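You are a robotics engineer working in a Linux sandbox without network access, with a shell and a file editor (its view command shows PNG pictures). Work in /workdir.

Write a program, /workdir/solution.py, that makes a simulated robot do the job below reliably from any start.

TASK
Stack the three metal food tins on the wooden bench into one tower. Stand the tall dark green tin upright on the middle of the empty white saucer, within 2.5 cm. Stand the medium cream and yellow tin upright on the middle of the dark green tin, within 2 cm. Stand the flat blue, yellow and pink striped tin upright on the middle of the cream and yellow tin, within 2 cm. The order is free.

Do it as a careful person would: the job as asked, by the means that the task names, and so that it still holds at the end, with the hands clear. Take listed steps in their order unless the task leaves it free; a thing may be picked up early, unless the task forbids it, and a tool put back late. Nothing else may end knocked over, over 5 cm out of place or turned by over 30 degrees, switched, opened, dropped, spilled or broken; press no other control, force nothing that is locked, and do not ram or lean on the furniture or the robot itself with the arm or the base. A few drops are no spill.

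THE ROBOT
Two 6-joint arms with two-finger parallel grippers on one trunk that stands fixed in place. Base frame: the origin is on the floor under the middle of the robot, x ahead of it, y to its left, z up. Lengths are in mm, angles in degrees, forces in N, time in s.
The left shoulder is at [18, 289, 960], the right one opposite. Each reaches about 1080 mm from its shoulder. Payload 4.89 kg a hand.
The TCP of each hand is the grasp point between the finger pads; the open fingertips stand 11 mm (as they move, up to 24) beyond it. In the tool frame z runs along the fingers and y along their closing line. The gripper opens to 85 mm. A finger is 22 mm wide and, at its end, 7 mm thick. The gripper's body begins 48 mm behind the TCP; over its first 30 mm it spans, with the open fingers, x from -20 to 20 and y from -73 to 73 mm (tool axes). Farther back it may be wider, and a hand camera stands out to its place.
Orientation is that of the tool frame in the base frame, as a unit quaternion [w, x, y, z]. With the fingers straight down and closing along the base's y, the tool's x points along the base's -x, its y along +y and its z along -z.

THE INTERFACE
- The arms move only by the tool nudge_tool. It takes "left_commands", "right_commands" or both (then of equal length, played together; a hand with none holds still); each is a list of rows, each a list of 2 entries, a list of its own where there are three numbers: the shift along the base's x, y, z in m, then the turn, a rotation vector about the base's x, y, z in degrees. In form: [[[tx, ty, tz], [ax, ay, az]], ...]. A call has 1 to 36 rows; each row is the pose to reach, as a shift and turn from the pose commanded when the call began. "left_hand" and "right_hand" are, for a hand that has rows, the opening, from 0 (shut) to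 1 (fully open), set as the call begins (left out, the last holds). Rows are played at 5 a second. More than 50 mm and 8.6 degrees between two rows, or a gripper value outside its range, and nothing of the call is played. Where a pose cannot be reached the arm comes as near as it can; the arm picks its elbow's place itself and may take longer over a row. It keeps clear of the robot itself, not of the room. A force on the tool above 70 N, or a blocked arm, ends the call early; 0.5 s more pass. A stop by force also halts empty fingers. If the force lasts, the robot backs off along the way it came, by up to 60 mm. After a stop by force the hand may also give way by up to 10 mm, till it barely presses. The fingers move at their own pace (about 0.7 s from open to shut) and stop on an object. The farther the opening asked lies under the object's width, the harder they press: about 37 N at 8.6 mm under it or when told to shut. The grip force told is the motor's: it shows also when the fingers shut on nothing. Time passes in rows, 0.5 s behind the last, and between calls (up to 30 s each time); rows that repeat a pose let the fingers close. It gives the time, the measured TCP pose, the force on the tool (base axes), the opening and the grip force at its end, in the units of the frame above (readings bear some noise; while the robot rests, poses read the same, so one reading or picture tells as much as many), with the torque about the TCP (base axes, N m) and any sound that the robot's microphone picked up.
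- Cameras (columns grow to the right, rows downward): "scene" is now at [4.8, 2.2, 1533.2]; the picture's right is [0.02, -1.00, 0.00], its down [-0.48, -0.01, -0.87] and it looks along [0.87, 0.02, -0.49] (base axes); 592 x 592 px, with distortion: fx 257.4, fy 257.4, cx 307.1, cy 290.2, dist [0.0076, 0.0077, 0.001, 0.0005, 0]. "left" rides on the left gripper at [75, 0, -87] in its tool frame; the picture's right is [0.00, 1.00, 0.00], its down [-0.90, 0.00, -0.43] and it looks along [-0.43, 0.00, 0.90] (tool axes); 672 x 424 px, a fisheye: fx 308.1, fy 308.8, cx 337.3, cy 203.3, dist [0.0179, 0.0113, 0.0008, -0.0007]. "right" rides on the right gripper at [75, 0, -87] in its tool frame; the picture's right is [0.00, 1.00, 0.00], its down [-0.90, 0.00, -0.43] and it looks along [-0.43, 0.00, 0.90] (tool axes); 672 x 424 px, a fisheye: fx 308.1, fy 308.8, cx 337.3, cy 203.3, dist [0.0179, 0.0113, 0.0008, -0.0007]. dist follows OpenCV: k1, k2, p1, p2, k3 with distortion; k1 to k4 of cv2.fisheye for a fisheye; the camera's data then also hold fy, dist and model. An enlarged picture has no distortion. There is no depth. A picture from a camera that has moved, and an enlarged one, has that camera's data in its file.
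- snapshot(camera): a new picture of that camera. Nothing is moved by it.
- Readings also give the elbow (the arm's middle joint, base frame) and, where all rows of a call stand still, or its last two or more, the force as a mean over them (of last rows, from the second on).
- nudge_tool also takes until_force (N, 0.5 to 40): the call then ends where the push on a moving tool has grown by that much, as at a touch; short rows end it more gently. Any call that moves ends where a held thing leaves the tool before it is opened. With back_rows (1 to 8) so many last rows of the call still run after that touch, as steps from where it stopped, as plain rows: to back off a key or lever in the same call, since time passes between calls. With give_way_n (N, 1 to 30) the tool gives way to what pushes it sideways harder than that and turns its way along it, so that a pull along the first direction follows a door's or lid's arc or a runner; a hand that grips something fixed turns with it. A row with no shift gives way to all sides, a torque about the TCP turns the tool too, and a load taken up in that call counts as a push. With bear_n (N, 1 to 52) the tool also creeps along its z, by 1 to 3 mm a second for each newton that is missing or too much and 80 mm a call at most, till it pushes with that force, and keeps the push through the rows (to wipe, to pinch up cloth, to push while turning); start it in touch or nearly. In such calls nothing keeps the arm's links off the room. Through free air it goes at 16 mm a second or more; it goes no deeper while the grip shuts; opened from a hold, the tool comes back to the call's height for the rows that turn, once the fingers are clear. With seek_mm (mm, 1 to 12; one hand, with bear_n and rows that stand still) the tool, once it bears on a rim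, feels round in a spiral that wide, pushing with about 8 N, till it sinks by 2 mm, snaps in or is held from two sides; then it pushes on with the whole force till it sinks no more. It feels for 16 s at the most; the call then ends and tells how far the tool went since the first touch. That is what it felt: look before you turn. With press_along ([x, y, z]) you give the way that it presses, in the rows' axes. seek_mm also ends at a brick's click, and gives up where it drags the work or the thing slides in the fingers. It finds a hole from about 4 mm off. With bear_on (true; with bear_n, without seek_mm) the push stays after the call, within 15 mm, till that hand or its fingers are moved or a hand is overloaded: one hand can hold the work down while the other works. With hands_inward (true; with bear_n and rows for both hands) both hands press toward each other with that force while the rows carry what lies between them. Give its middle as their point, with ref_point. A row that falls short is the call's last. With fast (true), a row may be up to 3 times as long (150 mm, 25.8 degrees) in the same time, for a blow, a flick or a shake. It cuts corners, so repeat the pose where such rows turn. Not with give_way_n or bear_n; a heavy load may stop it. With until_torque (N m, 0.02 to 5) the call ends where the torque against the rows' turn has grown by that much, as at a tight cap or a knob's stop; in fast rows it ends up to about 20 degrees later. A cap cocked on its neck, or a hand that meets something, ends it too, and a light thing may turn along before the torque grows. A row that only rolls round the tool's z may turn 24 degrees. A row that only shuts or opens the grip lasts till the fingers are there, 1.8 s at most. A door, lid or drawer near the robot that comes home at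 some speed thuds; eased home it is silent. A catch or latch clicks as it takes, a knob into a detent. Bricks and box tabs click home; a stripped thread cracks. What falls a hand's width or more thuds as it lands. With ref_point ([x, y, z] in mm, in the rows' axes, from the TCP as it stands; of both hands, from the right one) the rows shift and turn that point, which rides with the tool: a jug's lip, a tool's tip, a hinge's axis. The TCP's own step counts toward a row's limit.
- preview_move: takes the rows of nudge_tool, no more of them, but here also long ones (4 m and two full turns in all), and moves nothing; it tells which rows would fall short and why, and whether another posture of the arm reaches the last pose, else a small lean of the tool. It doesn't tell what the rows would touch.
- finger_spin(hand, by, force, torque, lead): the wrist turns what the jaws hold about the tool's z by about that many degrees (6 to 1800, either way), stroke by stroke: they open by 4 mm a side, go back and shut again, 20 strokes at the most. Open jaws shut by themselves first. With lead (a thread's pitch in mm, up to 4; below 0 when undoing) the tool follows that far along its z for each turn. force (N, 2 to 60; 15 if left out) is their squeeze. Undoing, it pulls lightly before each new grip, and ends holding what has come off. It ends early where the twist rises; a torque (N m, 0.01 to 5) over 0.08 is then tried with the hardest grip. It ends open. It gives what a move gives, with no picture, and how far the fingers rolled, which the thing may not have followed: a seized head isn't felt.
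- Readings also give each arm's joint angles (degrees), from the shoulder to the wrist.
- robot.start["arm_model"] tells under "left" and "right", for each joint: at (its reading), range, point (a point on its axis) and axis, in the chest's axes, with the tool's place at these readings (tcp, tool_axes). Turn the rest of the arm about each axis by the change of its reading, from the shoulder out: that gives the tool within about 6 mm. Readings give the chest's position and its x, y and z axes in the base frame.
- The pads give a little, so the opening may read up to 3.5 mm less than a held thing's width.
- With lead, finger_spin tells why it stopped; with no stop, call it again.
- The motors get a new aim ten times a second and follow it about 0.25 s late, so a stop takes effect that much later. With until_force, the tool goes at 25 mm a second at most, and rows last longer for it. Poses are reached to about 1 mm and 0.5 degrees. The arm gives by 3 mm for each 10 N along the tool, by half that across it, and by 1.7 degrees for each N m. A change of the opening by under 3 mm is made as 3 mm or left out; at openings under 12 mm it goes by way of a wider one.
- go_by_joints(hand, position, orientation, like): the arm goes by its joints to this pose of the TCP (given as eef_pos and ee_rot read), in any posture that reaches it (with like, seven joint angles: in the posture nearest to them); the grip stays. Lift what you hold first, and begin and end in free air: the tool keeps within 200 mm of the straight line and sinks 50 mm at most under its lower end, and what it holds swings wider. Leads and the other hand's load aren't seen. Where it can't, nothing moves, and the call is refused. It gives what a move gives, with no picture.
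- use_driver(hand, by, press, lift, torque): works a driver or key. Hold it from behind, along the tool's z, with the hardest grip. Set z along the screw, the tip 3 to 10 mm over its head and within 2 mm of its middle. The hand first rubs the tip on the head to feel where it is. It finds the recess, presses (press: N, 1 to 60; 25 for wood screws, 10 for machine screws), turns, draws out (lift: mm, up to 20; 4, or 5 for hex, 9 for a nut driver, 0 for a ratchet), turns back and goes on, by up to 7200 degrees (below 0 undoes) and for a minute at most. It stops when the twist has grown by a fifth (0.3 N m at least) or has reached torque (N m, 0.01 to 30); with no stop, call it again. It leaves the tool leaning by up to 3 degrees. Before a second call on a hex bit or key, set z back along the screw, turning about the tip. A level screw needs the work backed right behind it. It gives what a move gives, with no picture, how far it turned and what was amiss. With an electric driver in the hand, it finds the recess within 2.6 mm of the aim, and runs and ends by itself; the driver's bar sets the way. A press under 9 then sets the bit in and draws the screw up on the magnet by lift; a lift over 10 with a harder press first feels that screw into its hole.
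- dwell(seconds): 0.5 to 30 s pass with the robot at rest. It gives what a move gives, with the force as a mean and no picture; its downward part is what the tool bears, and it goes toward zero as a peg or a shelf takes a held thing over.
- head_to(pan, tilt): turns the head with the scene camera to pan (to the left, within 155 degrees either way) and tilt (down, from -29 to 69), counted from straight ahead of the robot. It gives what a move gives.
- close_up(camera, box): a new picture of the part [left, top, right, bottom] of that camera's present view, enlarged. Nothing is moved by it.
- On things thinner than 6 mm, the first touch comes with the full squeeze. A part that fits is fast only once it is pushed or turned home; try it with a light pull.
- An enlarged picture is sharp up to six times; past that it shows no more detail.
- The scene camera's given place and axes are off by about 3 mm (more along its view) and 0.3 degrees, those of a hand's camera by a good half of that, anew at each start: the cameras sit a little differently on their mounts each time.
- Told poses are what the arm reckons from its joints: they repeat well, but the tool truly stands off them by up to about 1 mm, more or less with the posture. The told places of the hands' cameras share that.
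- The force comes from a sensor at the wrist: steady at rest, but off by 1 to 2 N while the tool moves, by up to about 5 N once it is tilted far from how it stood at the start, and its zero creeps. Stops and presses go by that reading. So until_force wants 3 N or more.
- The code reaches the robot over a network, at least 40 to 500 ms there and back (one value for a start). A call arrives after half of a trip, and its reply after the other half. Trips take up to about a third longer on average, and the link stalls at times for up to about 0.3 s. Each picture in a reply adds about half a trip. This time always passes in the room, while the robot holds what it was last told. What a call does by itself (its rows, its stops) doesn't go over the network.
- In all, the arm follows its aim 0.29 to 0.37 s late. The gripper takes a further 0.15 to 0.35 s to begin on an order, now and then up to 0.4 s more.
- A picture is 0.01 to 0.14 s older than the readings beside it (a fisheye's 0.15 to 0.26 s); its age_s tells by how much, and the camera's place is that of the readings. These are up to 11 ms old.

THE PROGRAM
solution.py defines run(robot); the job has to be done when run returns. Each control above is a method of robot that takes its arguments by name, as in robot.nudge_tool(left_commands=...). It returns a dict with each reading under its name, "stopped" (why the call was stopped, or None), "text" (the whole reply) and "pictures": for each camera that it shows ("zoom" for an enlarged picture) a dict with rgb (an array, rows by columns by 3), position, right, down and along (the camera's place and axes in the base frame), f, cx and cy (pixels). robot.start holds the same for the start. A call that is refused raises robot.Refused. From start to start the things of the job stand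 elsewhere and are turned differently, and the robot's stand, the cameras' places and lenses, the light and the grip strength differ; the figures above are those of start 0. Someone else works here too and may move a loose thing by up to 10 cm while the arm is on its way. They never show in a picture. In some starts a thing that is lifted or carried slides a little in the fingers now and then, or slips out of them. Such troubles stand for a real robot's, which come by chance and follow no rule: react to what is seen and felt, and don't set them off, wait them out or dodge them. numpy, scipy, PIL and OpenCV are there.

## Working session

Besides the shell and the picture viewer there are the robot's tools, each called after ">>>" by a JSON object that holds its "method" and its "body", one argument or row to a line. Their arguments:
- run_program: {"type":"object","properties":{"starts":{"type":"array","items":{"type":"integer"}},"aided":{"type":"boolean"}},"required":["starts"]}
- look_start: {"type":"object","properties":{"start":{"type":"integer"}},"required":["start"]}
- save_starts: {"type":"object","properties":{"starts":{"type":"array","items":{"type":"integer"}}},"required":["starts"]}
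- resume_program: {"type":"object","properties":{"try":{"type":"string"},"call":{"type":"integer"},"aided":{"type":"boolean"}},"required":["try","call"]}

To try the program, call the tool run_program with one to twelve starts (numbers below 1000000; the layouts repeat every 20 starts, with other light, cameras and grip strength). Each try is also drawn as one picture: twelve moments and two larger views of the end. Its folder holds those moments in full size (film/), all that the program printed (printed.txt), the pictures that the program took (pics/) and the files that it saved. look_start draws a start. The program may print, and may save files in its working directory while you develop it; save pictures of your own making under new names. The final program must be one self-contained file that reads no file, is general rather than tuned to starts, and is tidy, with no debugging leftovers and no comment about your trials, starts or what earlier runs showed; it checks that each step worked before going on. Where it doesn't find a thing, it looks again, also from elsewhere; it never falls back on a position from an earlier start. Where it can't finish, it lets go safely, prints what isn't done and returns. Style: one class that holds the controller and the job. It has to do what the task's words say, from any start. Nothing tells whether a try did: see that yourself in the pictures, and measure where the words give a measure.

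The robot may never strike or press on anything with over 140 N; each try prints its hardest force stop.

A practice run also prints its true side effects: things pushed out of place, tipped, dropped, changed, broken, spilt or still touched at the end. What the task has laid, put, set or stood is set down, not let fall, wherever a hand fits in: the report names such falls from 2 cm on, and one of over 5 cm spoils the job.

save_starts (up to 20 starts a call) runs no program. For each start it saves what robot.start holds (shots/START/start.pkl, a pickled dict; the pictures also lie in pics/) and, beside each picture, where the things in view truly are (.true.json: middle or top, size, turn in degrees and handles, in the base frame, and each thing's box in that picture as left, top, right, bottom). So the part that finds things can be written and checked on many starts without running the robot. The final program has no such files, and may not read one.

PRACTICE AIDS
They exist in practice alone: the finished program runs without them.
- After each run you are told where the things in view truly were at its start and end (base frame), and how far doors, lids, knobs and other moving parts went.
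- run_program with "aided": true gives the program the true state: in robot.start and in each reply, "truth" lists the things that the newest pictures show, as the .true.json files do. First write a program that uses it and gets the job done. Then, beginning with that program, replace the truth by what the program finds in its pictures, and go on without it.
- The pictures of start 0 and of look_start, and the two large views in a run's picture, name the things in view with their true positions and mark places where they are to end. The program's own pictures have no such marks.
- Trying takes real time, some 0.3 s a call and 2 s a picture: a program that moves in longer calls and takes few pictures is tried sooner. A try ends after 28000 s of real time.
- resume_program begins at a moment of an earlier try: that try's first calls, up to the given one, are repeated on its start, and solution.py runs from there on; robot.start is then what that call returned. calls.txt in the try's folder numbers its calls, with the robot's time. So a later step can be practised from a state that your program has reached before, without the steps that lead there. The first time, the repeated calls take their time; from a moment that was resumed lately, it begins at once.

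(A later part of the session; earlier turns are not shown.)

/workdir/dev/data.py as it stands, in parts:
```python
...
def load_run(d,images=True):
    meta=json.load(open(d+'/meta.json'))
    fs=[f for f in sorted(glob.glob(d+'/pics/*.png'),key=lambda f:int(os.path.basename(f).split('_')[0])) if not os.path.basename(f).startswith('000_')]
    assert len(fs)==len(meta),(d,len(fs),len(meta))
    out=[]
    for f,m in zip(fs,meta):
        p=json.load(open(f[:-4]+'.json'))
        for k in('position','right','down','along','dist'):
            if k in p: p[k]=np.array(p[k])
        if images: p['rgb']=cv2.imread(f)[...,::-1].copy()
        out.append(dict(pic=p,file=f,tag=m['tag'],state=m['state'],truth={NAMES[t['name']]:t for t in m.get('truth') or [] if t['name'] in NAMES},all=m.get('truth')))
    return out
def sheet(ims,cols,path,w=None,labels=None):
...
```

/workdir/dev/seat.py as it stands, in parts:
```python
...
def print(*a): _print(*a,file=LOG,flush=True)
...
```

View /tmp/a.jpg

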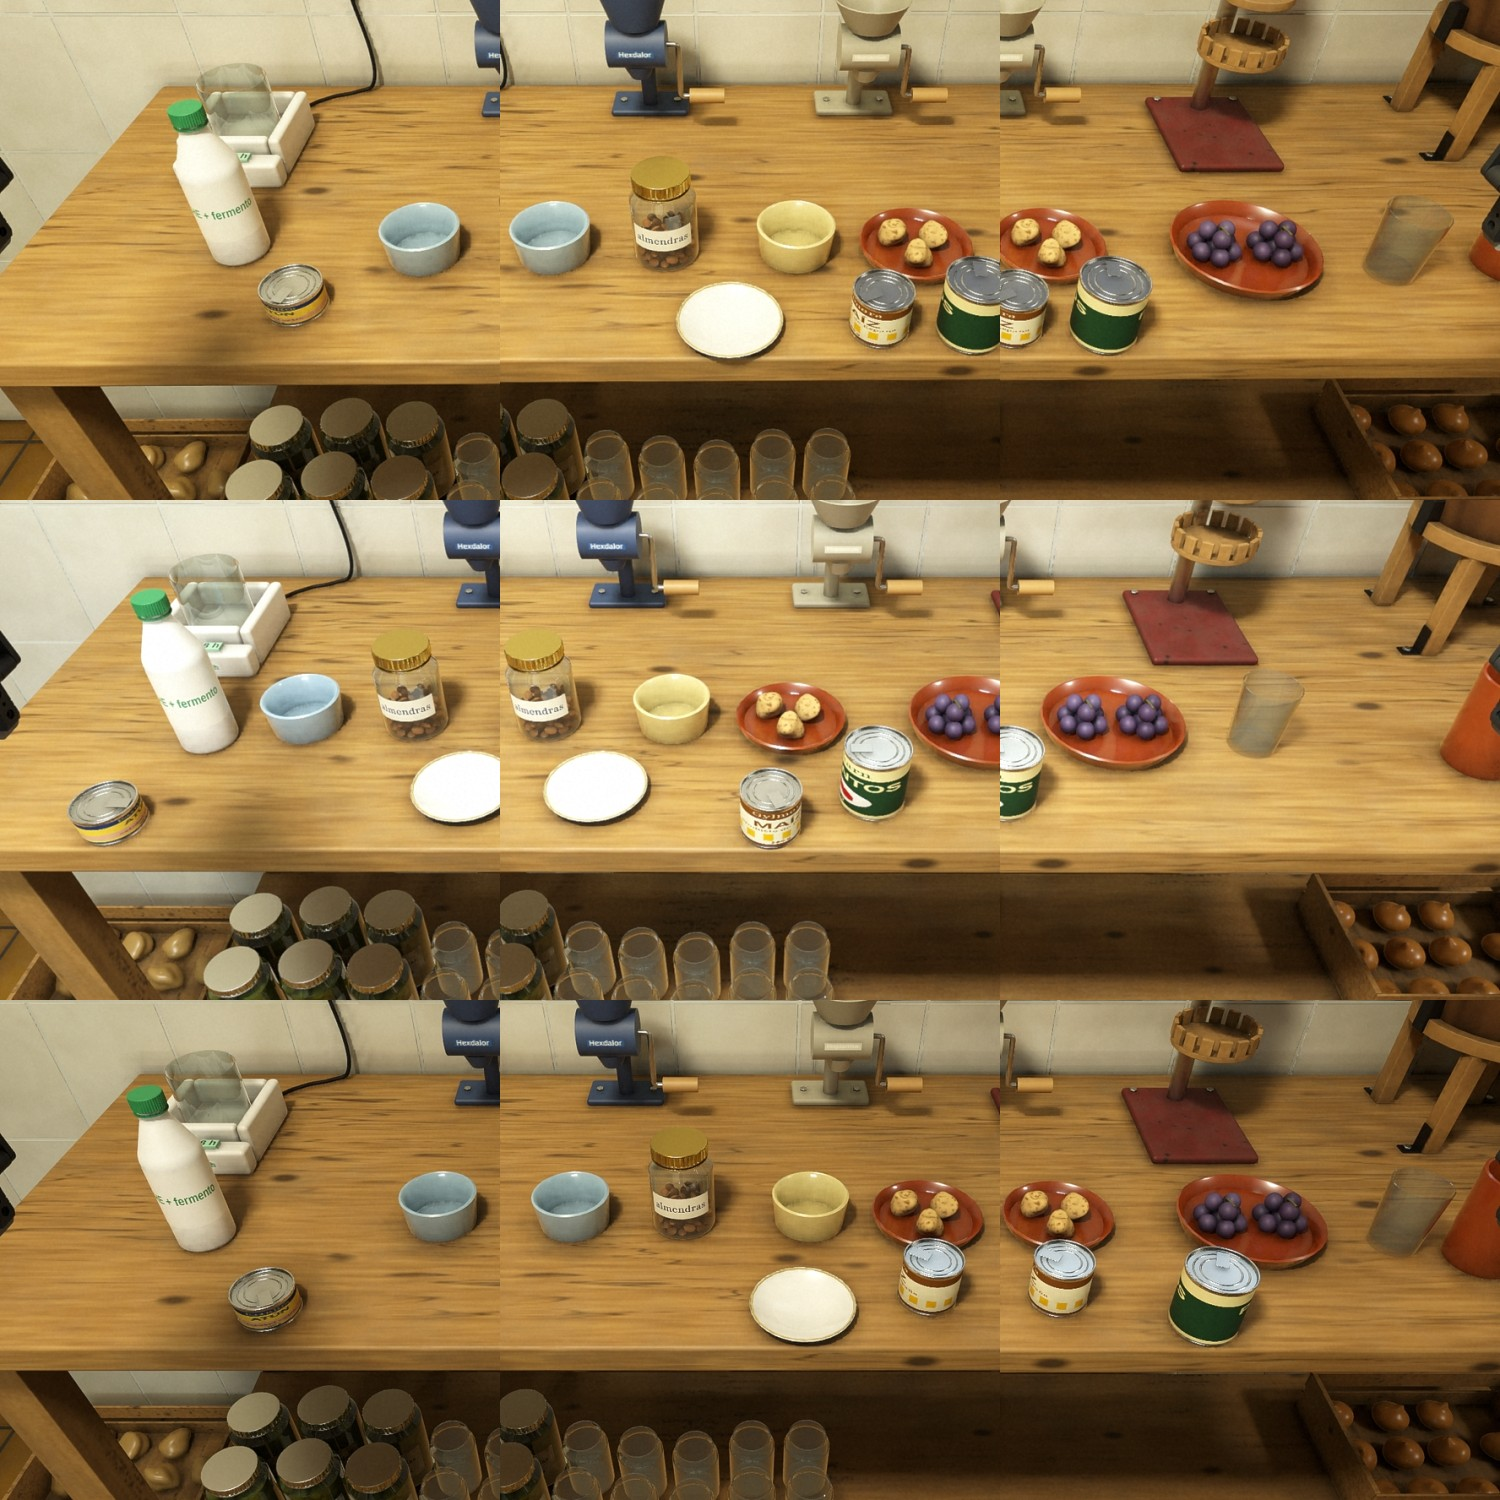

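```bash
cd /workdir/dev; cat > v1.py <<'E'
from data import *
L=load_run('../runs/003_start5'); 
S=[x for x in L if x['pic'].get('model')=='fisheye' and x['tag'].split()[0] in('hover','low','carried','placed')][:12]
sheet([x['pic']['rgb'] for x in S],3,'/tmp/a.jpg',w=520,labels=[x['tag'] for x in S])
E
python3 v1.py
```

```text
(no output)
```

View /tmp/a.jpg

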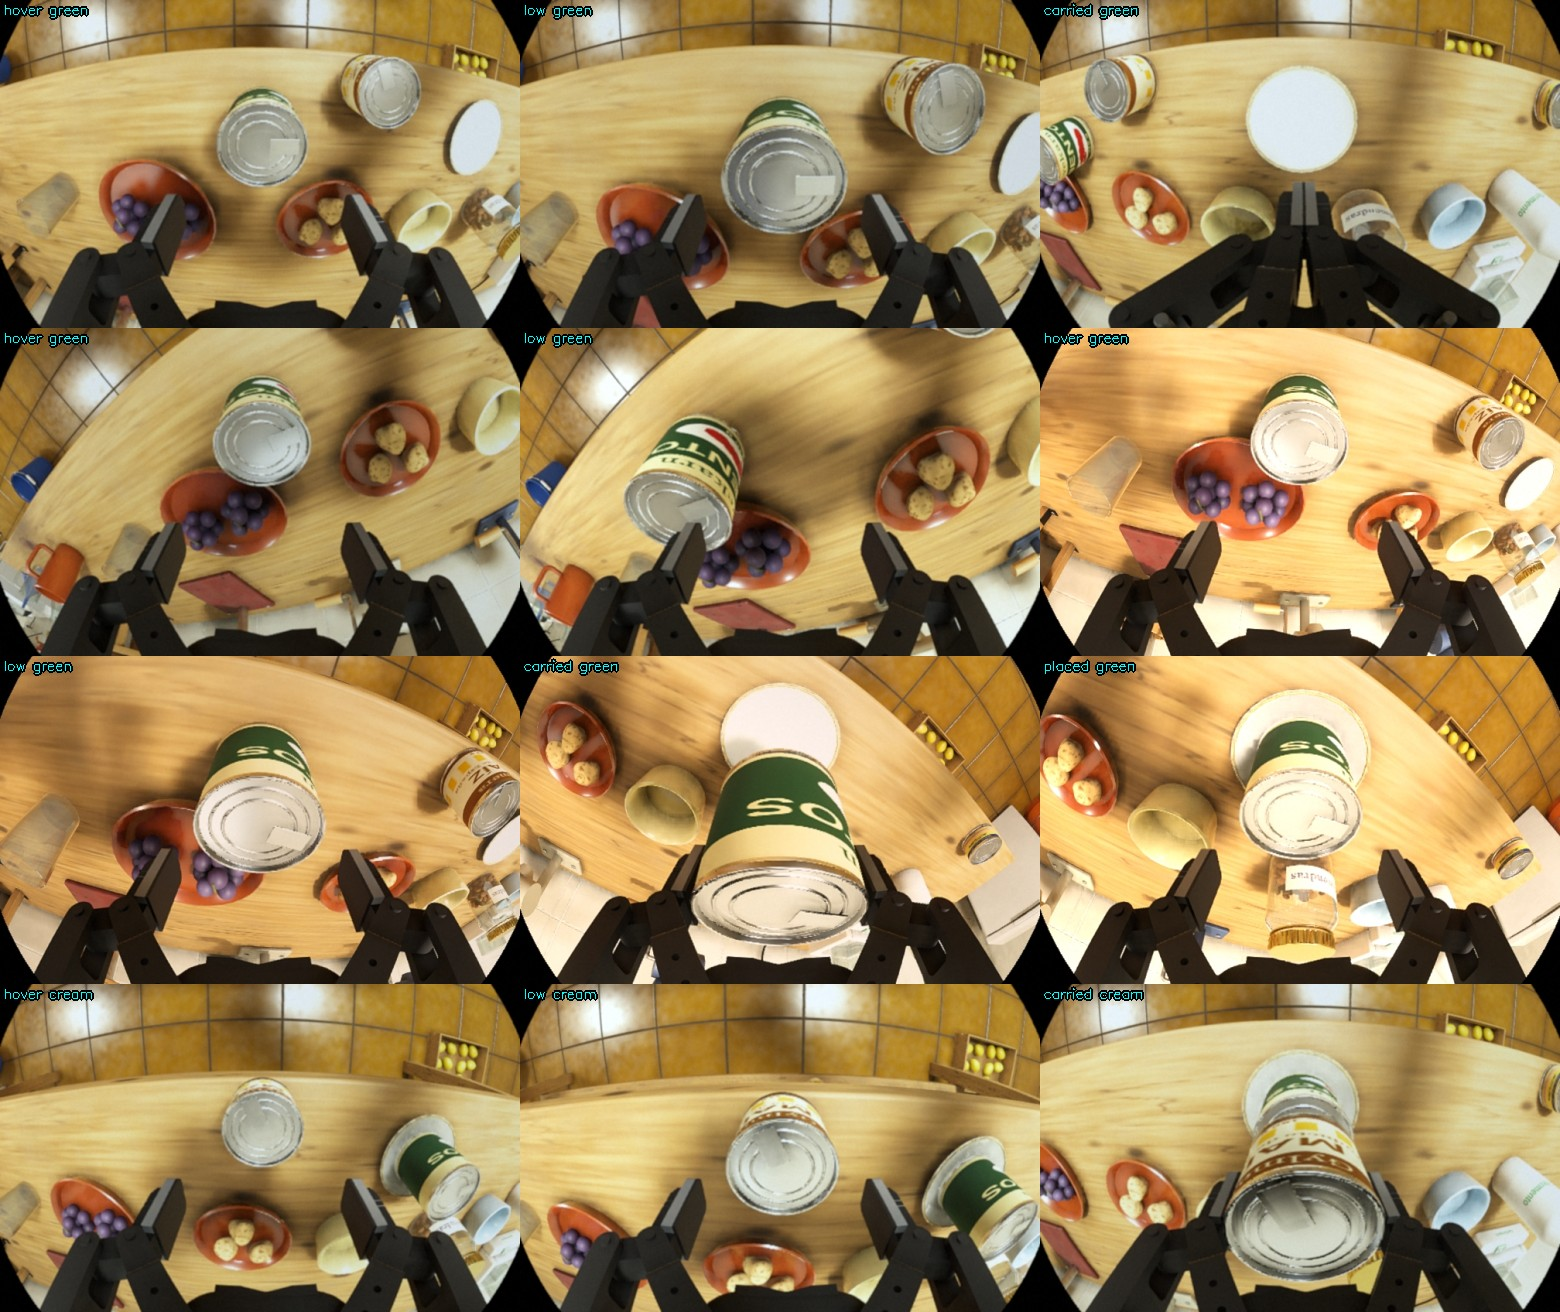

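```bash
cd /workdir/dev; cat > see.py <<'E'
import cv2, numpy as np
from collections import namedtuple
BENCH=880.
WOOD=(180,130,65)
METAL=(160,148,125)
CHINA=(234,218,196)
Shape=namedtuple('Shape','radius height bands')
SHAPES={
 'flat':Shape(34,36,[(28,(38,35,40)),(22,(167,121,31)),(17,(167,121,31)),(11,(152,97,55))]),
 'cream':Shape(33,60,[(50,(115,57,15)),(41,(206,179,130)),(27,(206,179,130)),(10,(206,179,130))]),
 'green':Shape(37,80,[(68,(226,203,125)),(57,(38,56,26)),(35,(38,56,26)),(15,(38,56,26))]),
 'saucer':Shape(57,16,[]),
}
def tones(rgb):
    g=np.log(np.asarray(rgb,np.float32)+10)
    return np.stack([g[...,1]/.6,(g[...,0]-g[...,1])/.16,(g[...,1]-g[...,2])/.26],-1)
def project(pic,P):
    x,y,z=np.moveaxis((P-np.float32(pic['position']))@np.float32([pic['right'],pic['down'],pic['along']]).T,-1,0)
    if pic.get('model')=='fisheye':
        r=np.hypot(x,y)+1e-6; t=np.arctan2(r,z); s=t*np.polyval([*pic['dist'][::-1],1],t*t)/r
    else: s=1/np.maximum(z,1)
    return np.stack([pic['cx']+pic['f']*x*s,pic['cy']+pic.get('fy',pic['f'])*y*s],-1).astype(np.float32)
def ring(r,z,a):
    return np.stack(np.broadcast_arrays(r*np.cos(a),r*np.sin(a),z),-1).astype(np.float32)
def circle(n): return np.linspace(0,2*np.pi,n,endpoint=False)
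class View:
    def __init__(s,pic):
        s.pic=pic
        rgb=cv2.GaussianBlur(pic['rgb'].astype(np.float32),(0,0),.8)
        p=rgb[::4,::4].reshape(-1,3); p=p[(p[:,0]>p[:,1])&(p[:,1]>1.2*p[:,2])&(p[:,1]>.6*p[:,0])]
        wood=np.median(p[p[:,1]>=np.percentile(p[:,1],40)],0)
        s.im=np.dstack([tones(rgb*WOOD/wood),np.ones(rgb.shape[:2],np.float32)])
    def hide(s,name,foot):
        sh=SHAPES[name]; P=np.concatenate([ring(sh.radius+1,z,circle(32)) for z in(0,sh.height)])+foot
        m=np.zeros(s.im.shape[:2],np.uint8); cv2.fillConvexPoly(m,cv2.convexHull(np.int32(np.round(project(s.pic,P)))),1); s.im[m>0,3]=0
    def at(s,P):
        o=cv2.remap(s.im,project(s.pic,P),None,cv2.INTER_LINEAR,borderMode=cv2.BORDER_CONSTANT)
        return o[...,:3],o[...,3]>.99
    def terms(s,name,feet,gap):
        r,h,bands=SHAPES[name]; feet=np.float32(feet)[:,None]
        d=np.float32(s.pic['position'])-feet; az=np.arctan2(d[...,1],d[...,0]); half=np.arccos(np.minimum(r/(np.hypot(d[...,0],d[...,1])+1e-6),1))
        def like(P,c):
            t,v=s.at(feet+P); return np.exp(-.5*((t-tones(c))**2).sum(-1)),v
        def edge(P,Q):
            (t,v),(u,w)=s.at(feet+P),s.at(feet+Q); e=((t-u)**2).sum(-1); return e/(e+.6),v&w
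        T={}
        a=circle(36)
        if name=='saucer':
            T['top']=like(np.concatenate([ring(20,h-8,circle(6)),ring(44,h-3,circle(18))]),CHINA)
            (i,v),(o,w)=like(ring(53-gap,h,a),CHINA),like(ring(53+gap,h,a),CHINA); T['step']=(np.clip((i-o)*1.5,0,1),v&w)
            T['rim']=edge(ring(53-gap,h,a),ring(53+gap,h,a))
            return T
        T['top']=like(np.concatenate([ring(.35*r,h,circle(6)),ring(.75*r,h,circle(12))]),METAL)
        (i,v),(o,w)=like(ring(r-gap,h,a),METAL),like(ring(r+gap,h,a),METAL); T['step']=(np.clip((i-o)*1.5,0,1),v&w)
        T['rim']=edge(ring(r-gap,h,a),ring(r+gap,h,a))
        fan=az+half*np.linspace(-.7,.7,7); seen=half>.6
        B=[like(ring(r-1,z,fan),c) for z,c in bands]
        T['label']=(np.concatenate([b[0] for b in B],1),np.concatenate([b[1]&seen for b in B],1))
        side=az+half*np.repeat([-1,1],5); z=np.tile(np.linspace(.1,.9,5),2)*h
        e1=edge(ring(r-1-gap,z,side),ring(r-1+gap,z,side)); e2=edge(ring(r-gap,0,fan),ring(r+gap,0,fan))
        T['outline']=(np.concatenate([e1[0],e2[0]],1),np.concatenate([e1[1],e2[1]],1)&seen)
        return T
    W={'top':1,'step':1,'rim':1,'label':2,'outline':1}
    def score(s,name,feet,gap):
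        num=den=0
        for k,(m,v) in s.terms(name,feet,gap).items():
            num=num+s.W[k]*(m*v).mean(1); den=den+s.W[k]*(.3+.7*v.mean(1))
        return num/den
    def peaks(s,name,centre,span,n=4):
        def grid(c,span,step):
            sx,sy=np.broadcast_to(span,2); g=np.mgrid[-sx:sx+.01:step,-sy:sy+.01:step,0:1]; return g.reshape(3,-1).T+c
        g=grid(centre,span,5); g=g[s.at(g[:,None]+[0,0,SHAPES[name].height])[1][:,0]|(np.max(span)<100)|True]
        sc=np.concatenate([s.score(name,g[i:i+20000],3.5) for i in range(0,len(g),20000)]); out=[]
        for _ in range(n):
            c=g[sc.argmax()]; sc[np.linalg.norm(g-c,axis=1)<25]=-1
            for span,step,gap in((6,1.5,2.),(1.5,.5,1.5)):
                f=grid(c,span,step); q=s.score(name,f,gap); c=f[q.argmax()]
            out.append((float(q.max()),c))
        return sorted(out,key=lambda o:-o[0])
E
cat > ev1.py <<'E'
from data import *; from see import *; import glob,time,sys
runs=sorted(glob.glob('../runs/003_*')+glob.glob('../runs/005_*'))
res={}
t0=time.time()
for d in runs:
    S=[x for x in load_run(d) if x['tag']=='survey'][:3]; T={}
    for x in S: T.update(x['truth'])
    V=[View(x['pic']) for x in S]; line=d.split('/')[-1].ljust(12)
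    for k in SHAPES:
        c=np.array(T[k]['centre'][:2]); P=[]
        for v,y in zip(V,(430,0,-430)):
            P+=[(*p,v) for p in v.peaks(k,[720,y,880],(200,290))]
        good=max([p for p in P if np.linalg.norm(p[1][:2]-c)<25],key=lambda p:p[0],default=(0,np.zeros(3),V[0])); bad=max([p for p in P if np.linalg.norm(p[1][:2]-c)>=25],key=lambda p:p[0])
        near=min(T,key=lambda n:np.linalg.norm(np.array(T[n]['centre'][:2])-bad[1][:2])); dn=np.linalg.norm(np.array(T[near]['centre'][:2])-bad[1][:2])
        line+=f" | {good[0]:.2f} ({good[1][0]-c[0]:5.1f},{good[1][1]-c[1]:5.1f}) {bad[0]:.2f} {near[:2] if dn<40 else '--'}"
        res.setdefault(k,[]).append([[ (m*v).mean() for m,v in p[2].terms(k,[p[1]],1.5).values()] for p in(good,bad)])
    print(line,flush=True)
for k,v in res.items(): v=np.array(v); print(k,'good mean',v[:,0].mean(0).round(2),'min',v[:,0].min(0).round(2),'bad mean',v[:,1].mean(0).round(2),'max',v[:,1].max(0).round(2))
print(time.time()-t0)
E
python3 ev1.py
```

```text
003_start1   | 0.65 (-16.0, -0.5) 0.53 cr | 0.74 (-12.5,  6.5) 0.50 -- | 0.77 (-11.5,  8.0) 0.48 gr | 0.53 ( -8.5,  4.0) 0.54 --
003_start10  | 0.64 ( -3.5, -0.5) 0.48 cr | 0.71 ( -0.5,  1.5) 0.49 -- | 0.75 (  0.0,  1.0) 0.37 -- | 0.56 (-13.5, -1.5) 0.57 --
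003_start2   | 0.72 ( -4.5, -2.5) 0.48 cr | 0.78 ( -3.0, -1.0) 0.52 -- | 0.67 ( -2.0, -1.0) 0.40 cr | 0.54 ( -1.0, -7.0) 0.56 --
003_start3   | 0.68 (  3.0,  1.5) 0.48 cr | 0.78 (  2.5,  1.0) 0.52 -- | 0.66 (  2.0,  1.0) 0.41 -- | 0.58 ( -0.5,  4.0) 0.54 --
003_start4   | 0.70 (  0.0, -4.5) 0.51 cr | 0.79 ( -0.5, -3.5) 0.51 fl | 0.71 ( -1.0, -2.5) 0.36 cr | 0.53 (  0.0,-10.0) 0.54 --
003_start5   | 0.64 (  2.5, -4.0) 0.49 cr | 0.75 (  1.0, -2.0) 0.50 fl | 0.68 (  1.0, -2.0) 0.37 gr | 0.59 ( -9.0, -1.5) 0.57 --
003_start6   | 0.67 (  6.5, -7.0) 0.48 cr | 0.73 (  5.5, -8.0) 0.52 -- | 0.72 (  5.0, -8.5) 0.40 -- | 0.57 ( -5.0, -9.0) 0.54 --
003_start7   | 0.72 ( -3.5, -3.5) 0.49 cr | 0.75 ( -4.5, -5.0) 0.53 gr | 0.66 ( -5.5, -6.0) 0.45 gr | 0.56 (-15.0, -7.5) 0.57 --
003_start8   | 0.70 ( -4.0, -9.0) 0.47 cr | 0.78 ( -3.0, -7.5) 0.53 fl | 0.73 ( -2.5, -7.5) 0.44 cr | 0.58 (-14.5, -7.0) 0.53 --
003_start9   | 0.70 (  1.0,  0.0) 0.50 cr | 0.74 ( -3.0,  1.0) 0.50 -- | 0.65 ( -6.5,  4.0) 0.48 gr | 0.56 (-13.0, -1.5) 0.56 --
005_start11  | 0.69 ( -1.0,  9.0) 0.52 cr | 0.75 ( -4.0, 10.5) 0.51 -- | 0.79 ( -6.0, 13.0) 0.50 gr | 0.56 (-13.5,  8.0) 0.56 --
005_start12  | 0.72 (  2.5,  2.0) 0.50 cr | 0.81 ( -1.5,  2.0) 0.50 -- | 0.64 ( -3.5,  3.0) 0.41 gr | 0.56 (-11.5, -0.5) 0.56 --
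005_start13  | 0.60 ( -6.0, -4.5) 0.49 cr | 0.71 ( -8.0, -3.5) 0.49 -- | 0.71 ( -9.5, -2.0) 0.46 gr | 0.54 (-18.0, -1.0) 0.56 --
005_start14  | 0.67 (  4.5,  0.0) 0.42 cr | 0.71 (  5.0, -3.5) 0.51 -- | 0.68 (  4.0, -3.5) 0.41 -- | 0.56 ( -7.0, -4.0) 0.56 --
005_start15  | 0.64 ( -4.5, -2.0) 0.44 cr | 0.75 ( -4.5, -1.5) 0.50 -- | 0.74 ( -4.0, -2.0) 0.49 gr | 0.52 ( -1.5, -7.5) 0.56 --
005_start16  | 0.74 ( -0.5,  1.5) 0.51 cr | 0.77 ( -2.5,  4.0) 0.53 fl | 0.68 ( -2.5,  4.5) 0.47 gr | 0.54 (-12.0,  1.5) 0.51 --
005_start17  | 0.73 ( -2.5, -6.5) 0.52 cr | 0.80 ( -5.0, -1.0) 0.55 fl | 0.72 ( -7.0,  2.0) 0.46 gr | 0.57 (-14.0, -5.0) 0.51 --
005_start18  | 0.72 ( -4.5, -3.0) 0.54 cr | 0.84 ( -5.0,  1.0) 0.53 fl | 0.76 ( -6.0,  3.5) 0.51 gr | 0.58 ( -8.5,  1.0) 0.53 --
005_start19  | 0.71 ( -0.5, -4.0) 0.50 cr | 0.77 ( -2.5, -2.5) 0.50 -- | 0.69 ( -3.0, -1.5) 0.42 gr | 0.57 (-12.5, -4.5) 0.57 --
005_start20  | 0.65 ( -4.5,  1.0) 0.55 cr | 0.76 ( -5.0,  4.0) 0.51 -- | 0.71 ( -5.0,  5.5) 0.49 gr | 0.57 (-16.0,  2.0) 0.54 --
005_start23  | 0.67 ( -1.5,  5.5) 0.47 cr | 0.77 (  0.0,  5.0) 0.53 -- | 0.74 (  0.5,  3.0) 0.41 -- | 0.58 ( -3.5,  7.5) 0.57 --
005_start26  | 0.68 (  2.5, -5.5) 0.45 cr | 0.72 (  1.5, -6.5) 0.52 fl | 0.70 (  4.0, -8.0) 0.38 -- | 0.55 ( -8.5, -8.0) 0.53 --
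flat good mean [0.88 0.71 0.68 0.65 0.53] min [0.76 0.59 0.54 0.57 0.45] bad mean [0.88 0.61 0.69 0.08 0.61] max [0.97 0.84 0.79 0.15 0.72]
cream good mean [0.87 0.76 0.75 0.82 0.55] min [0.66 0.51 0.62 0.68 0.46] bad mean [0.87 0.42 0.4  0.5  0.36] max [0.95 0.91 0.78 0.72 0.51]
green good mean [0.81 0.75 0.79 0.66 0.59] min [0.52 0.51 0.66 0.44 0.53] bad mean [0.76 0.32 0.44 0.3  0.44] max [0.87 0.45 0.59 0.47 0.73]
saucer good mean [0.94 0.35 0.33] min [0.62 0.28 0.27] bad mean [0.68 0.48 0.47] max [0.78 0.53 0.58]
44.03050518035889
```

```bash
cd /workdir/dev; cat > v2.py <<'E'
from data import *; from see import *; import glob
runs=sorted(glob.glob('../runs/003_*')+glob.glob('../runs/005_*'))
ims=[];lab=[]
for d in runs[::3]:
    L=load_run(d)
    for tag,model in(('aim green',None),('lowered green','fisheye'),('carried green','fisheye')):
        x=[x for x in L if x['tag']==tag and x['pic'].get('model')==model]
        if not x: continue
        x=x[-1]; c=np.array(x['truth']['saucer']['centre'])
        g=np.mgrid[75:-75:-.6,75:-75:-.6,8:9].reshape(3,-1).T+c
        im=cv2.remap(x['pic']['rgb'],project(x['pic'],g).reshape(250,250,2),None,cv2.INTER_CUBIC)
        for r in(53,57,60):
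            for a in circle(24): cv2.circle(im,(int(round(125+r/.6*np.cos(a))),int(round(125+r/.6*np.sin(a)))),0,(255,0,255),-1)
        ims.append(im); lab.append(d[-7:]+' '+tag[:3]+' %d'%x['truth']['saucer']['yaw'])
sheet(ims,6,'/tmp/a.jpg',labels=lab)
E
python3 v2.py
```

```text
(no output)
```

View /tmp/a.jpg

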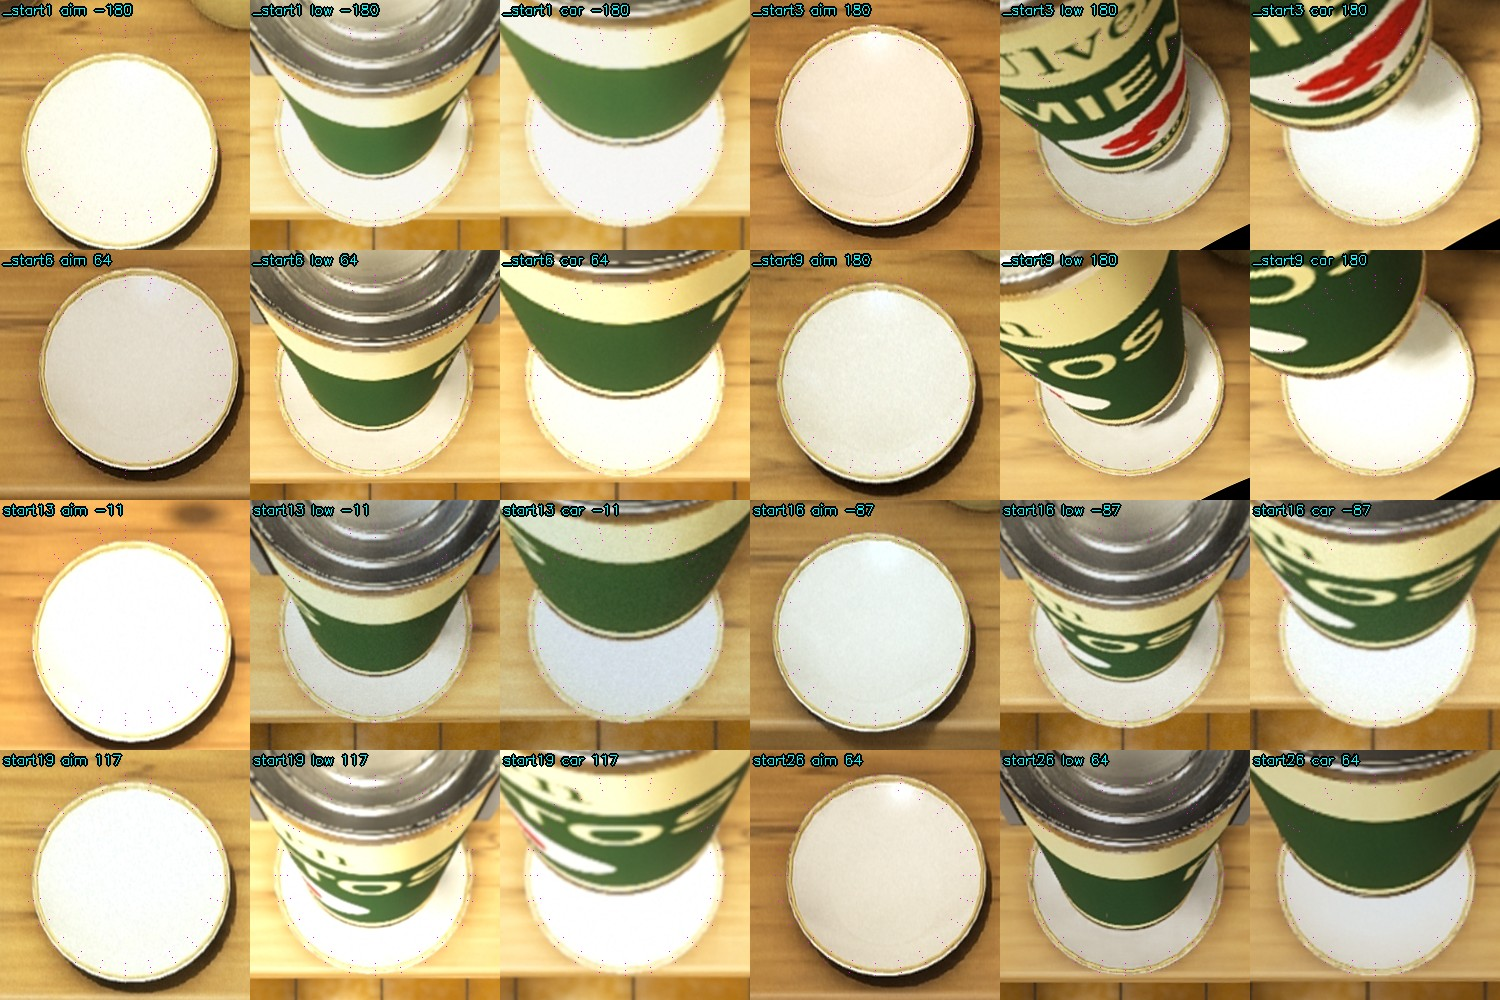

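```bash
cd /workdir/dev; cat > v3.py <<'E'
from data import *; from see import *; import glob
runs=sorted(glob.glob('../runs/003_*')+glob.glob('../runs/005_*'))
pr={}
for d in runs:
    for x in load_run(d):
        if x['pic'].get('model')!='fisheye': continue
        w=x['tag'].split()
        v=None
        if x['tag']=='lowered green' and x['truth']['saucer']:
            v=View(x['pic']); c=np.array(x['truth']['saucer']['centre'])+[0,0,8]; dd=x['pic']['position']-c; az=np.arctan2(dd[1],dd[0])
            rr=np.arange(50,66,1.); pr.setdefault('saucer',[]).append(v.at(np.float32(c+ring(rr[:,None],0,az+np.linspace(-1.2,1.2,20))))[0].mean(1))
        if w[0]=='low' and w[1] in x['truth']:
            v=View(x['pic']); k=w[1]; c=np.array(x['truth'][k]['centre'])+[0,0,SHAPES[k].height/2]; dd=x['pic']['position']-c; az=np.arctan2(dd[1],dd[0])
            rr=SHAPES[k].radius+np.arange(-8,8,1.)
            for nm,a0 in(('near',0),('side',1.57),('far',3.14)):
                pr.setdefault(k+' '+nm,[]).append(v.at(np.float32(c+ring(rr[:,None],0,az+a0+np.linspace(-.4,.4,20))))[0].mean(1))
np.set_printoptions(linewidth=200,suppress=True,precision=1)
for k,v in pr.items(): print(k); print(np.median(v,0).T)
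print(tones(METAL),tones(CHINA),tones(WOOD))
E
python3 v3.py
```

```text
green near
[[8.2 8.3 8.2 8.  7.8 7.8 7.9 8.  8.2 8.2 8.4 8.4 8.5 8.4 8.1 7.9]
 [0.8 0.7 0.8 0.8 0.8 0.8 0.8 0.9 1.  1.1 1.  0.9 0.8 0.7 0.6 0.6]
 [0.9 0.8 0.8 0.8 0.9 0.9 0.9 0.9 1.  1.3 1.6 1.7 1.7 1.8 2.  2.1]]
green side
[[8.1 8.1 8.  8.  8.2 8.1 8.1 8.1 7.8 7.6 7.6 7.5 7.5 7.5 7.5 7.5]
 [0.7 0.7 0.8 0.8 0.9 0.9 1.  1.2 1.8 2.3 2.4 2.4 2.5 2.5 2.5 2.4]
 [0.8 0.8 0.8 0.9 1.  1.1 1.2 1.3 1.7 2.3 2.5 2.5 2.5 2.6 2.6 2.6]]
green far
[[8.1 7.9 7.8 7.8 7.7 7.7 7.9 7.9 7.9 7.9 7.8 7.6 7.6 7.6 7.6 7.6]
 [0.7 0.8 0.9 0.9 0.9 1.  1.1 1.3 1.7 2.  2.2 2.4 2.3 2.3 2.4 2.4]
 [0.8 0.8 0.9 0.9 0.9 1.  1.1 1.2 1.4 1.8 2.2 2.4 2.5 2.5 2.5 2.5]]
saucer
[[8.6 8.6 8.6 8.6 8.6 8.6 8.5 8.5 8.5 8.4 8.3 8.2 8.2 8.2 8.2 8.2]
 [0.9 0.9 0.9 0.9 0.9 1.  1.1 1.2 1.2 1.4 1.6 1.9 2.  2.1 2.1 2.1]
 [1.  1.  1.  1.  1.1 1.2 1.3 1.7 1.8 1.9 1.9 2.2 2.4 2.4 2.5 2.5]]
cream near
[[8.  8.  8.2 8.2 8.  7.9 7.9 8.  8.1 8.  7.7 7.6 7.7 8.  8.6 8.6]
 [0.9 0.9 0.8 0.8 0.9 0.9 0.9 0.9 1.  1.5 2.7 3.1 2.7 2.1 1.2 1. ]
 [1.  0.9 0.8 0.8 0.9 1.  1.  1.  1.  1.3 2.5 3.  2.7 2.  1.4 1.3]]
cream side
[[8.1 8.2 8.1 8.  8.  7.9 8.  8.1 8.  7.8 7.8 7.7 7.6 7.6 7.6 7.6]
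 [0.8 0.8 0.8 0.8 0.9 0.9 1.  1.  1.2 1.9 2.3 2.3 2.4 2.4 2.4 2.4]
 [0.8 0.8 0.8 0.8 0.9 1.  1.1 1.1 1.3 1.9 2.5 2.6 2.6 2.6 2.6 2.6]]
cream far
[[8.3 8.2 8.2 8.2 7.9 7.8 7.7 7.9 8.1 7.8 7.5 7.4 7.4 7.3 7.3 7.3]
 [0.9 0.9 0.9 0.8 0.8 0.8 0.9 0.9 1.  1.5 2.2 2.4 2.5 2.5 2.5 2.5]
 [0.9 0.9 0.9 0.9 0.9 0.9 0.9 1.  1.1 1.6 2.3 2.5 2.6 2.6 2.6 2.6]]
flat near
[[8.1 8.1 8.1 7.9 7.9 7.9 7.8 8.  8.1 7.8 7.7 7.8 8.1 8.2 8.1 8. ]
 [0.9 0.8 0.9 0.9 1.  1.  1.  1.  1.1 1.4 1.5 1.6 1.7 1.8 2.  2.1]
 [1.1 1.  1.  1.1 1.2 1.1 1.2 1.1 1.1 1.1 1.4 2.3 3.  3.2 2.5 2.4]]
flat side
[[8.5 8.4 8.5 8.4 8.4 8.3 8.2 8.2 8.1 7.9 7.5 7.2 7.1 7.1 7.1 7.1]
 [0.9 0.9 0.9 0.9 0.9 0.9 0.9 1.  1.  1.2 1.7 2.2 2.4 2.5 2.5 2.5]
 [1.1 1.1 1.1 1.1 1.2 1.2 1.2 1.2 1.2 1.3 1.8 2.3 2.5 2.6 2.6 2.6]]
flat far
[[8.5 8.4 8.3 8.3 8.1 8.  8.  8.  8.1 7.8 7.4 7.1 7.  7.  7.  7. ]
 [0.9 0.9 0.9 0.9 0.8 0.8 0.8 0.8 0.9 1.1 1.8 2.3 2.4 2.5 2.5 2.5]
 [1.1 1.1 1.1 1.  1.  1.  1.  1.  1.  1.1 1.8 2.3 2.5 2.5 2.5 2.5]]
[8.4 0.5 0.6] [9.  0.4 0.4] [8.2 1.9 2.4]
```

```bash
cd /workdir/dev; python3 - <<'E'
s=open('see.py').read()
s=s.replace("METAL=(160,148,125)","METAL=(165,148,121)").replace("CHINA=(234,218,196)","CHINA=(228,206,174)")
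s=s.replace("""(i,v),(o,w)=like(ring(53-gap,h,a),CHINA),like(ring(53+gap,h,a),CHINA)""","""(i,v),(o,w)=like(ring(56.5-gap,h,a),CHINA),like(ring(60+gap,h,a),CHINA)""")
s=s.replace("edge(ring(53-gap,h,a),ring(53+gap,h,a))","edge(ring(56.5-gap,h,a),ring(60+gap,h,a))")
s=s.replace("'flat':Shape(34,36","'flat':Shape(35.5,36").replace("'cream':Shape(33,60","'cream':Shape(34,60").replace("'green':Shape(37,80","'green':Shape(37.5,80").replace("Shape(57,16","Shape(60,16")
s=s.replace("""            num=num+s.W[k]*(m*v).mean(1); den=den+s.W[k]*(.3+.7*v.mean(1))
        return num/den""","""            num=num+s.W[k]*np.log(((m*v).mean(1)+.03)/(v.mean(1)+.1)); den=den+s.W[k]
        return np.exp(num/den)""")
open('see.py','w').write(s)
E
python3 ev1.py
```

```text
003_start1   | 0.56 (-15.0,  0.0) 0.38 cr | 0.69 (-12.0,  7.5) 0.44 -- | 0.69 (-11.5,  8.0) 0.44 gr | 0.89 (-16.0,  3.5) 0.54 cr
003_start10  | 0.59 ( -2.5,  0.0) 0.45 cr | 0.70 ( -0.5,  1.5) 0.53 gr | 0.70 (  0.5,  1.0) 0.33 -- | 0.87 ( -5.0,  0.0) 0.48 --
003_start2   | 0.67 ( -3.5, -2.0) 0.37 gr | 0.76 ( -2.5, -1.0) 0.46 -- | 0.62 ( -1.5, -0.5) 0.37 cr | 0.90 ( -6.0, -1.0) 0.57 cr
003_start3   | 0.65 (  4.0,  2.0) 0.39 -- | 0.79 (  3.0,  1.5) 0.46 gr | 0.62 (  2.0,  2.0) 0.33 -- | 0.89 (  0.0,  0.5) 0.46 --
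003_start4   | 0.65 (  0.5, -4.0) 0.38 cr | 0.75 (  0.0, -3.5) 0.45 gr | 0.65 ( -1.5, -3.0) 0.33 -- | 0.90 ( -3.5, -4.0) 0.45 --
003_start5   | 0.59 (  3.5, -4.0) 0.42 cr | 0.73 (  1.5, -2.0) 0.46 gr | 0.67 (  1.0, -2.5) 0.31 -- | 0.88 ( -1.0, -4.0) 0.66 --
003_start6   | 0.67 (  7.5, -7.0) 0.37 -- | 0.73 (  6.0, -8.0) 0.45 -- | 0.69 (  6.0, -9.0) 0.34 gr | 0.88 (  4.0, -8.0) 0.45 fl
003_start7   | 0.72 ( -3.0, -3.5) 0.42 cr | 0.75 ( -4.5, -4.5) 0.54 gr | 0.63 ( -6.0, -6.0) 0.47 gr | 0.88 ( -7.0, -5.0) 0.49 --
003_start8   | 0.65 ( -3.0, -9.0) 0.37 -- | 0.73 ( -2.5, -7.5) 0.50 gr | 0.68 ( -2.0, -8.0) 0.38 cr | 0.88 ( -6.0, -8.0) 0.55 --
003_start9   | 0.65 (  2.0,  0.0) 0.43 cr | 0.69 ( -3.0,  1.5) 0.43 -- | 0.60 ( -6.0,  4.0) 0.45 gr | 0.88 ( -4.5, -0.5) 0.45 --
005_start11  | 0.68 (  0.0,  9.0) 0.42 cr | 0.70 ( -3.5, 10.0) 0.44 -- | 0.73 ( -6.0, 13.0) 0.46 gr | 0.87 ( -5.5,  9.0) 0.50 --
005_start12  | 0.68 (  3.5,  2.0) 0.37 -- | 0.77 ( -1.0,  1.5) 0.49 gr | 0.58 ( -3.0,  2.5) 0.33 -- | 0.86 ( -2.5,  1.0) 0.53 --
005_start13  | 0.59 ( -5.5, -4.0) 0.39 cr | 0.68 ( -8.5, -3.0) 0.41 -- | 0.68 ( -9.5, -2.0) 0.44 gr | 0.83 ( -9.5, -3.5) 0.45 --
005_start14  | 0.68 (  6.0,  0.0) 0.36 -- | 0.70 (  5.0, -3.5) 0.44 -- | 0.64 (  4.0, -3.5) 0.33 -- | 0.88 (  2.0, -2.5) 0.44 --
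005_start15  | 0.62 ( -3.5, -1.5) 0.39 cr | 0.75 ( -4.0, -1.5) 0.46 gr | 0.70 ( -4.0, -2.0) 0.30 cr | 0.89 ( -7.5, -2.0) 0.47 --
005_start16  | 0.68 (  0.5,  2.0) 0.41 cr | 0.71 ( -2.0,  3.5) 0.46 gr | 0.63 ( -2.0,  4.0) 0.36 -- | 0.86 ( -4.0,  2.5) 0.60 --
005_start17  | 0.62 ( -1.0, -6.0) 0.37 cr | 0.72 ( -4.5, -1.5) 0.46 gr | 0.66 ( -7.0,  2.0) 0.42 gr | 0.85 ( -6.0, -4.5) 0.52 cr
005_start18  | 0.63 ( -4.0, -3.0) 0.36 -- | 0.77 ( -4.5,  1.0) 0.57 gr | 0.69 ( -5.5,  3.0) 0.46 gr | 0.88 ( -8.0, -2.5) 0.46 --
005_start19  | 0.67 (  0.5, -4.0) 0.40 cr | 0.74 ( -2.0, -2.5) 0.46 gr | 0.63 ( -2.5, -1.5) 0.30 -- | 0.88 ( -4.0, -3.5) 0.60 --
005_start20  | 0.59 ( -4.5,  2.0) 0.45 cr | 0.71 ( -4.5,  4.0) 0.49 gr | 0.66 ( -5.0,  5.0) 0.44 gr | 0.88 ( -7.5,  2.5) 0.63 --
005_start23  | 0.66 ( -0.5,  5.5) 0.39 -- | 0.78 (  0.0,  4.5) 0.47 gr | 0.70 (  0.5,  3.0) 0.32 -- | 0.88 ( -3.5,  4.0) 0.56 --
005_start26  | 0.66 (  3.5, -5.5) 0.36 -- | 0.71 (  3.0, -6.5) 0.42 fl | 0.67 (  4.0, -8.0) 0.32 gr | 0.87 (  0.0, -6.5) 0.45 fl
flat good mean [0.93 0.78 0.7  0.62 0.47] min [0.74 0.52 0.43 0.37 0.25] bad mean [0.66 0.64 0.59 0.11 0.47] max [0.99 0.97 0.87 0.19 0.7 ]
cream good mean [0.83 0.9  0.81 0.79 0.52] min [0.55 0.6  0.56 0.53 0.24] bad mean [0.7  0.29 0.33 0.43 0.41] max [0.97 0.69 0.61 0.71 0.7 ]
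green good mean [0.72 0.77 0.79 0.64 0.54] min [0.25 0.47 0.46 0.42 0.26] bad mean [0.35 0.19 0.25 0.19 0.18] max [0.83 0.44 0.57 0.45 0.38]
saucer good mean [0.92 0.99 0.89] min [0.77 0.82 0.7 ] bad mean [0.41 0.32 0.41] max [0.59 0.44 0.6 ]
43.6636221408844
```

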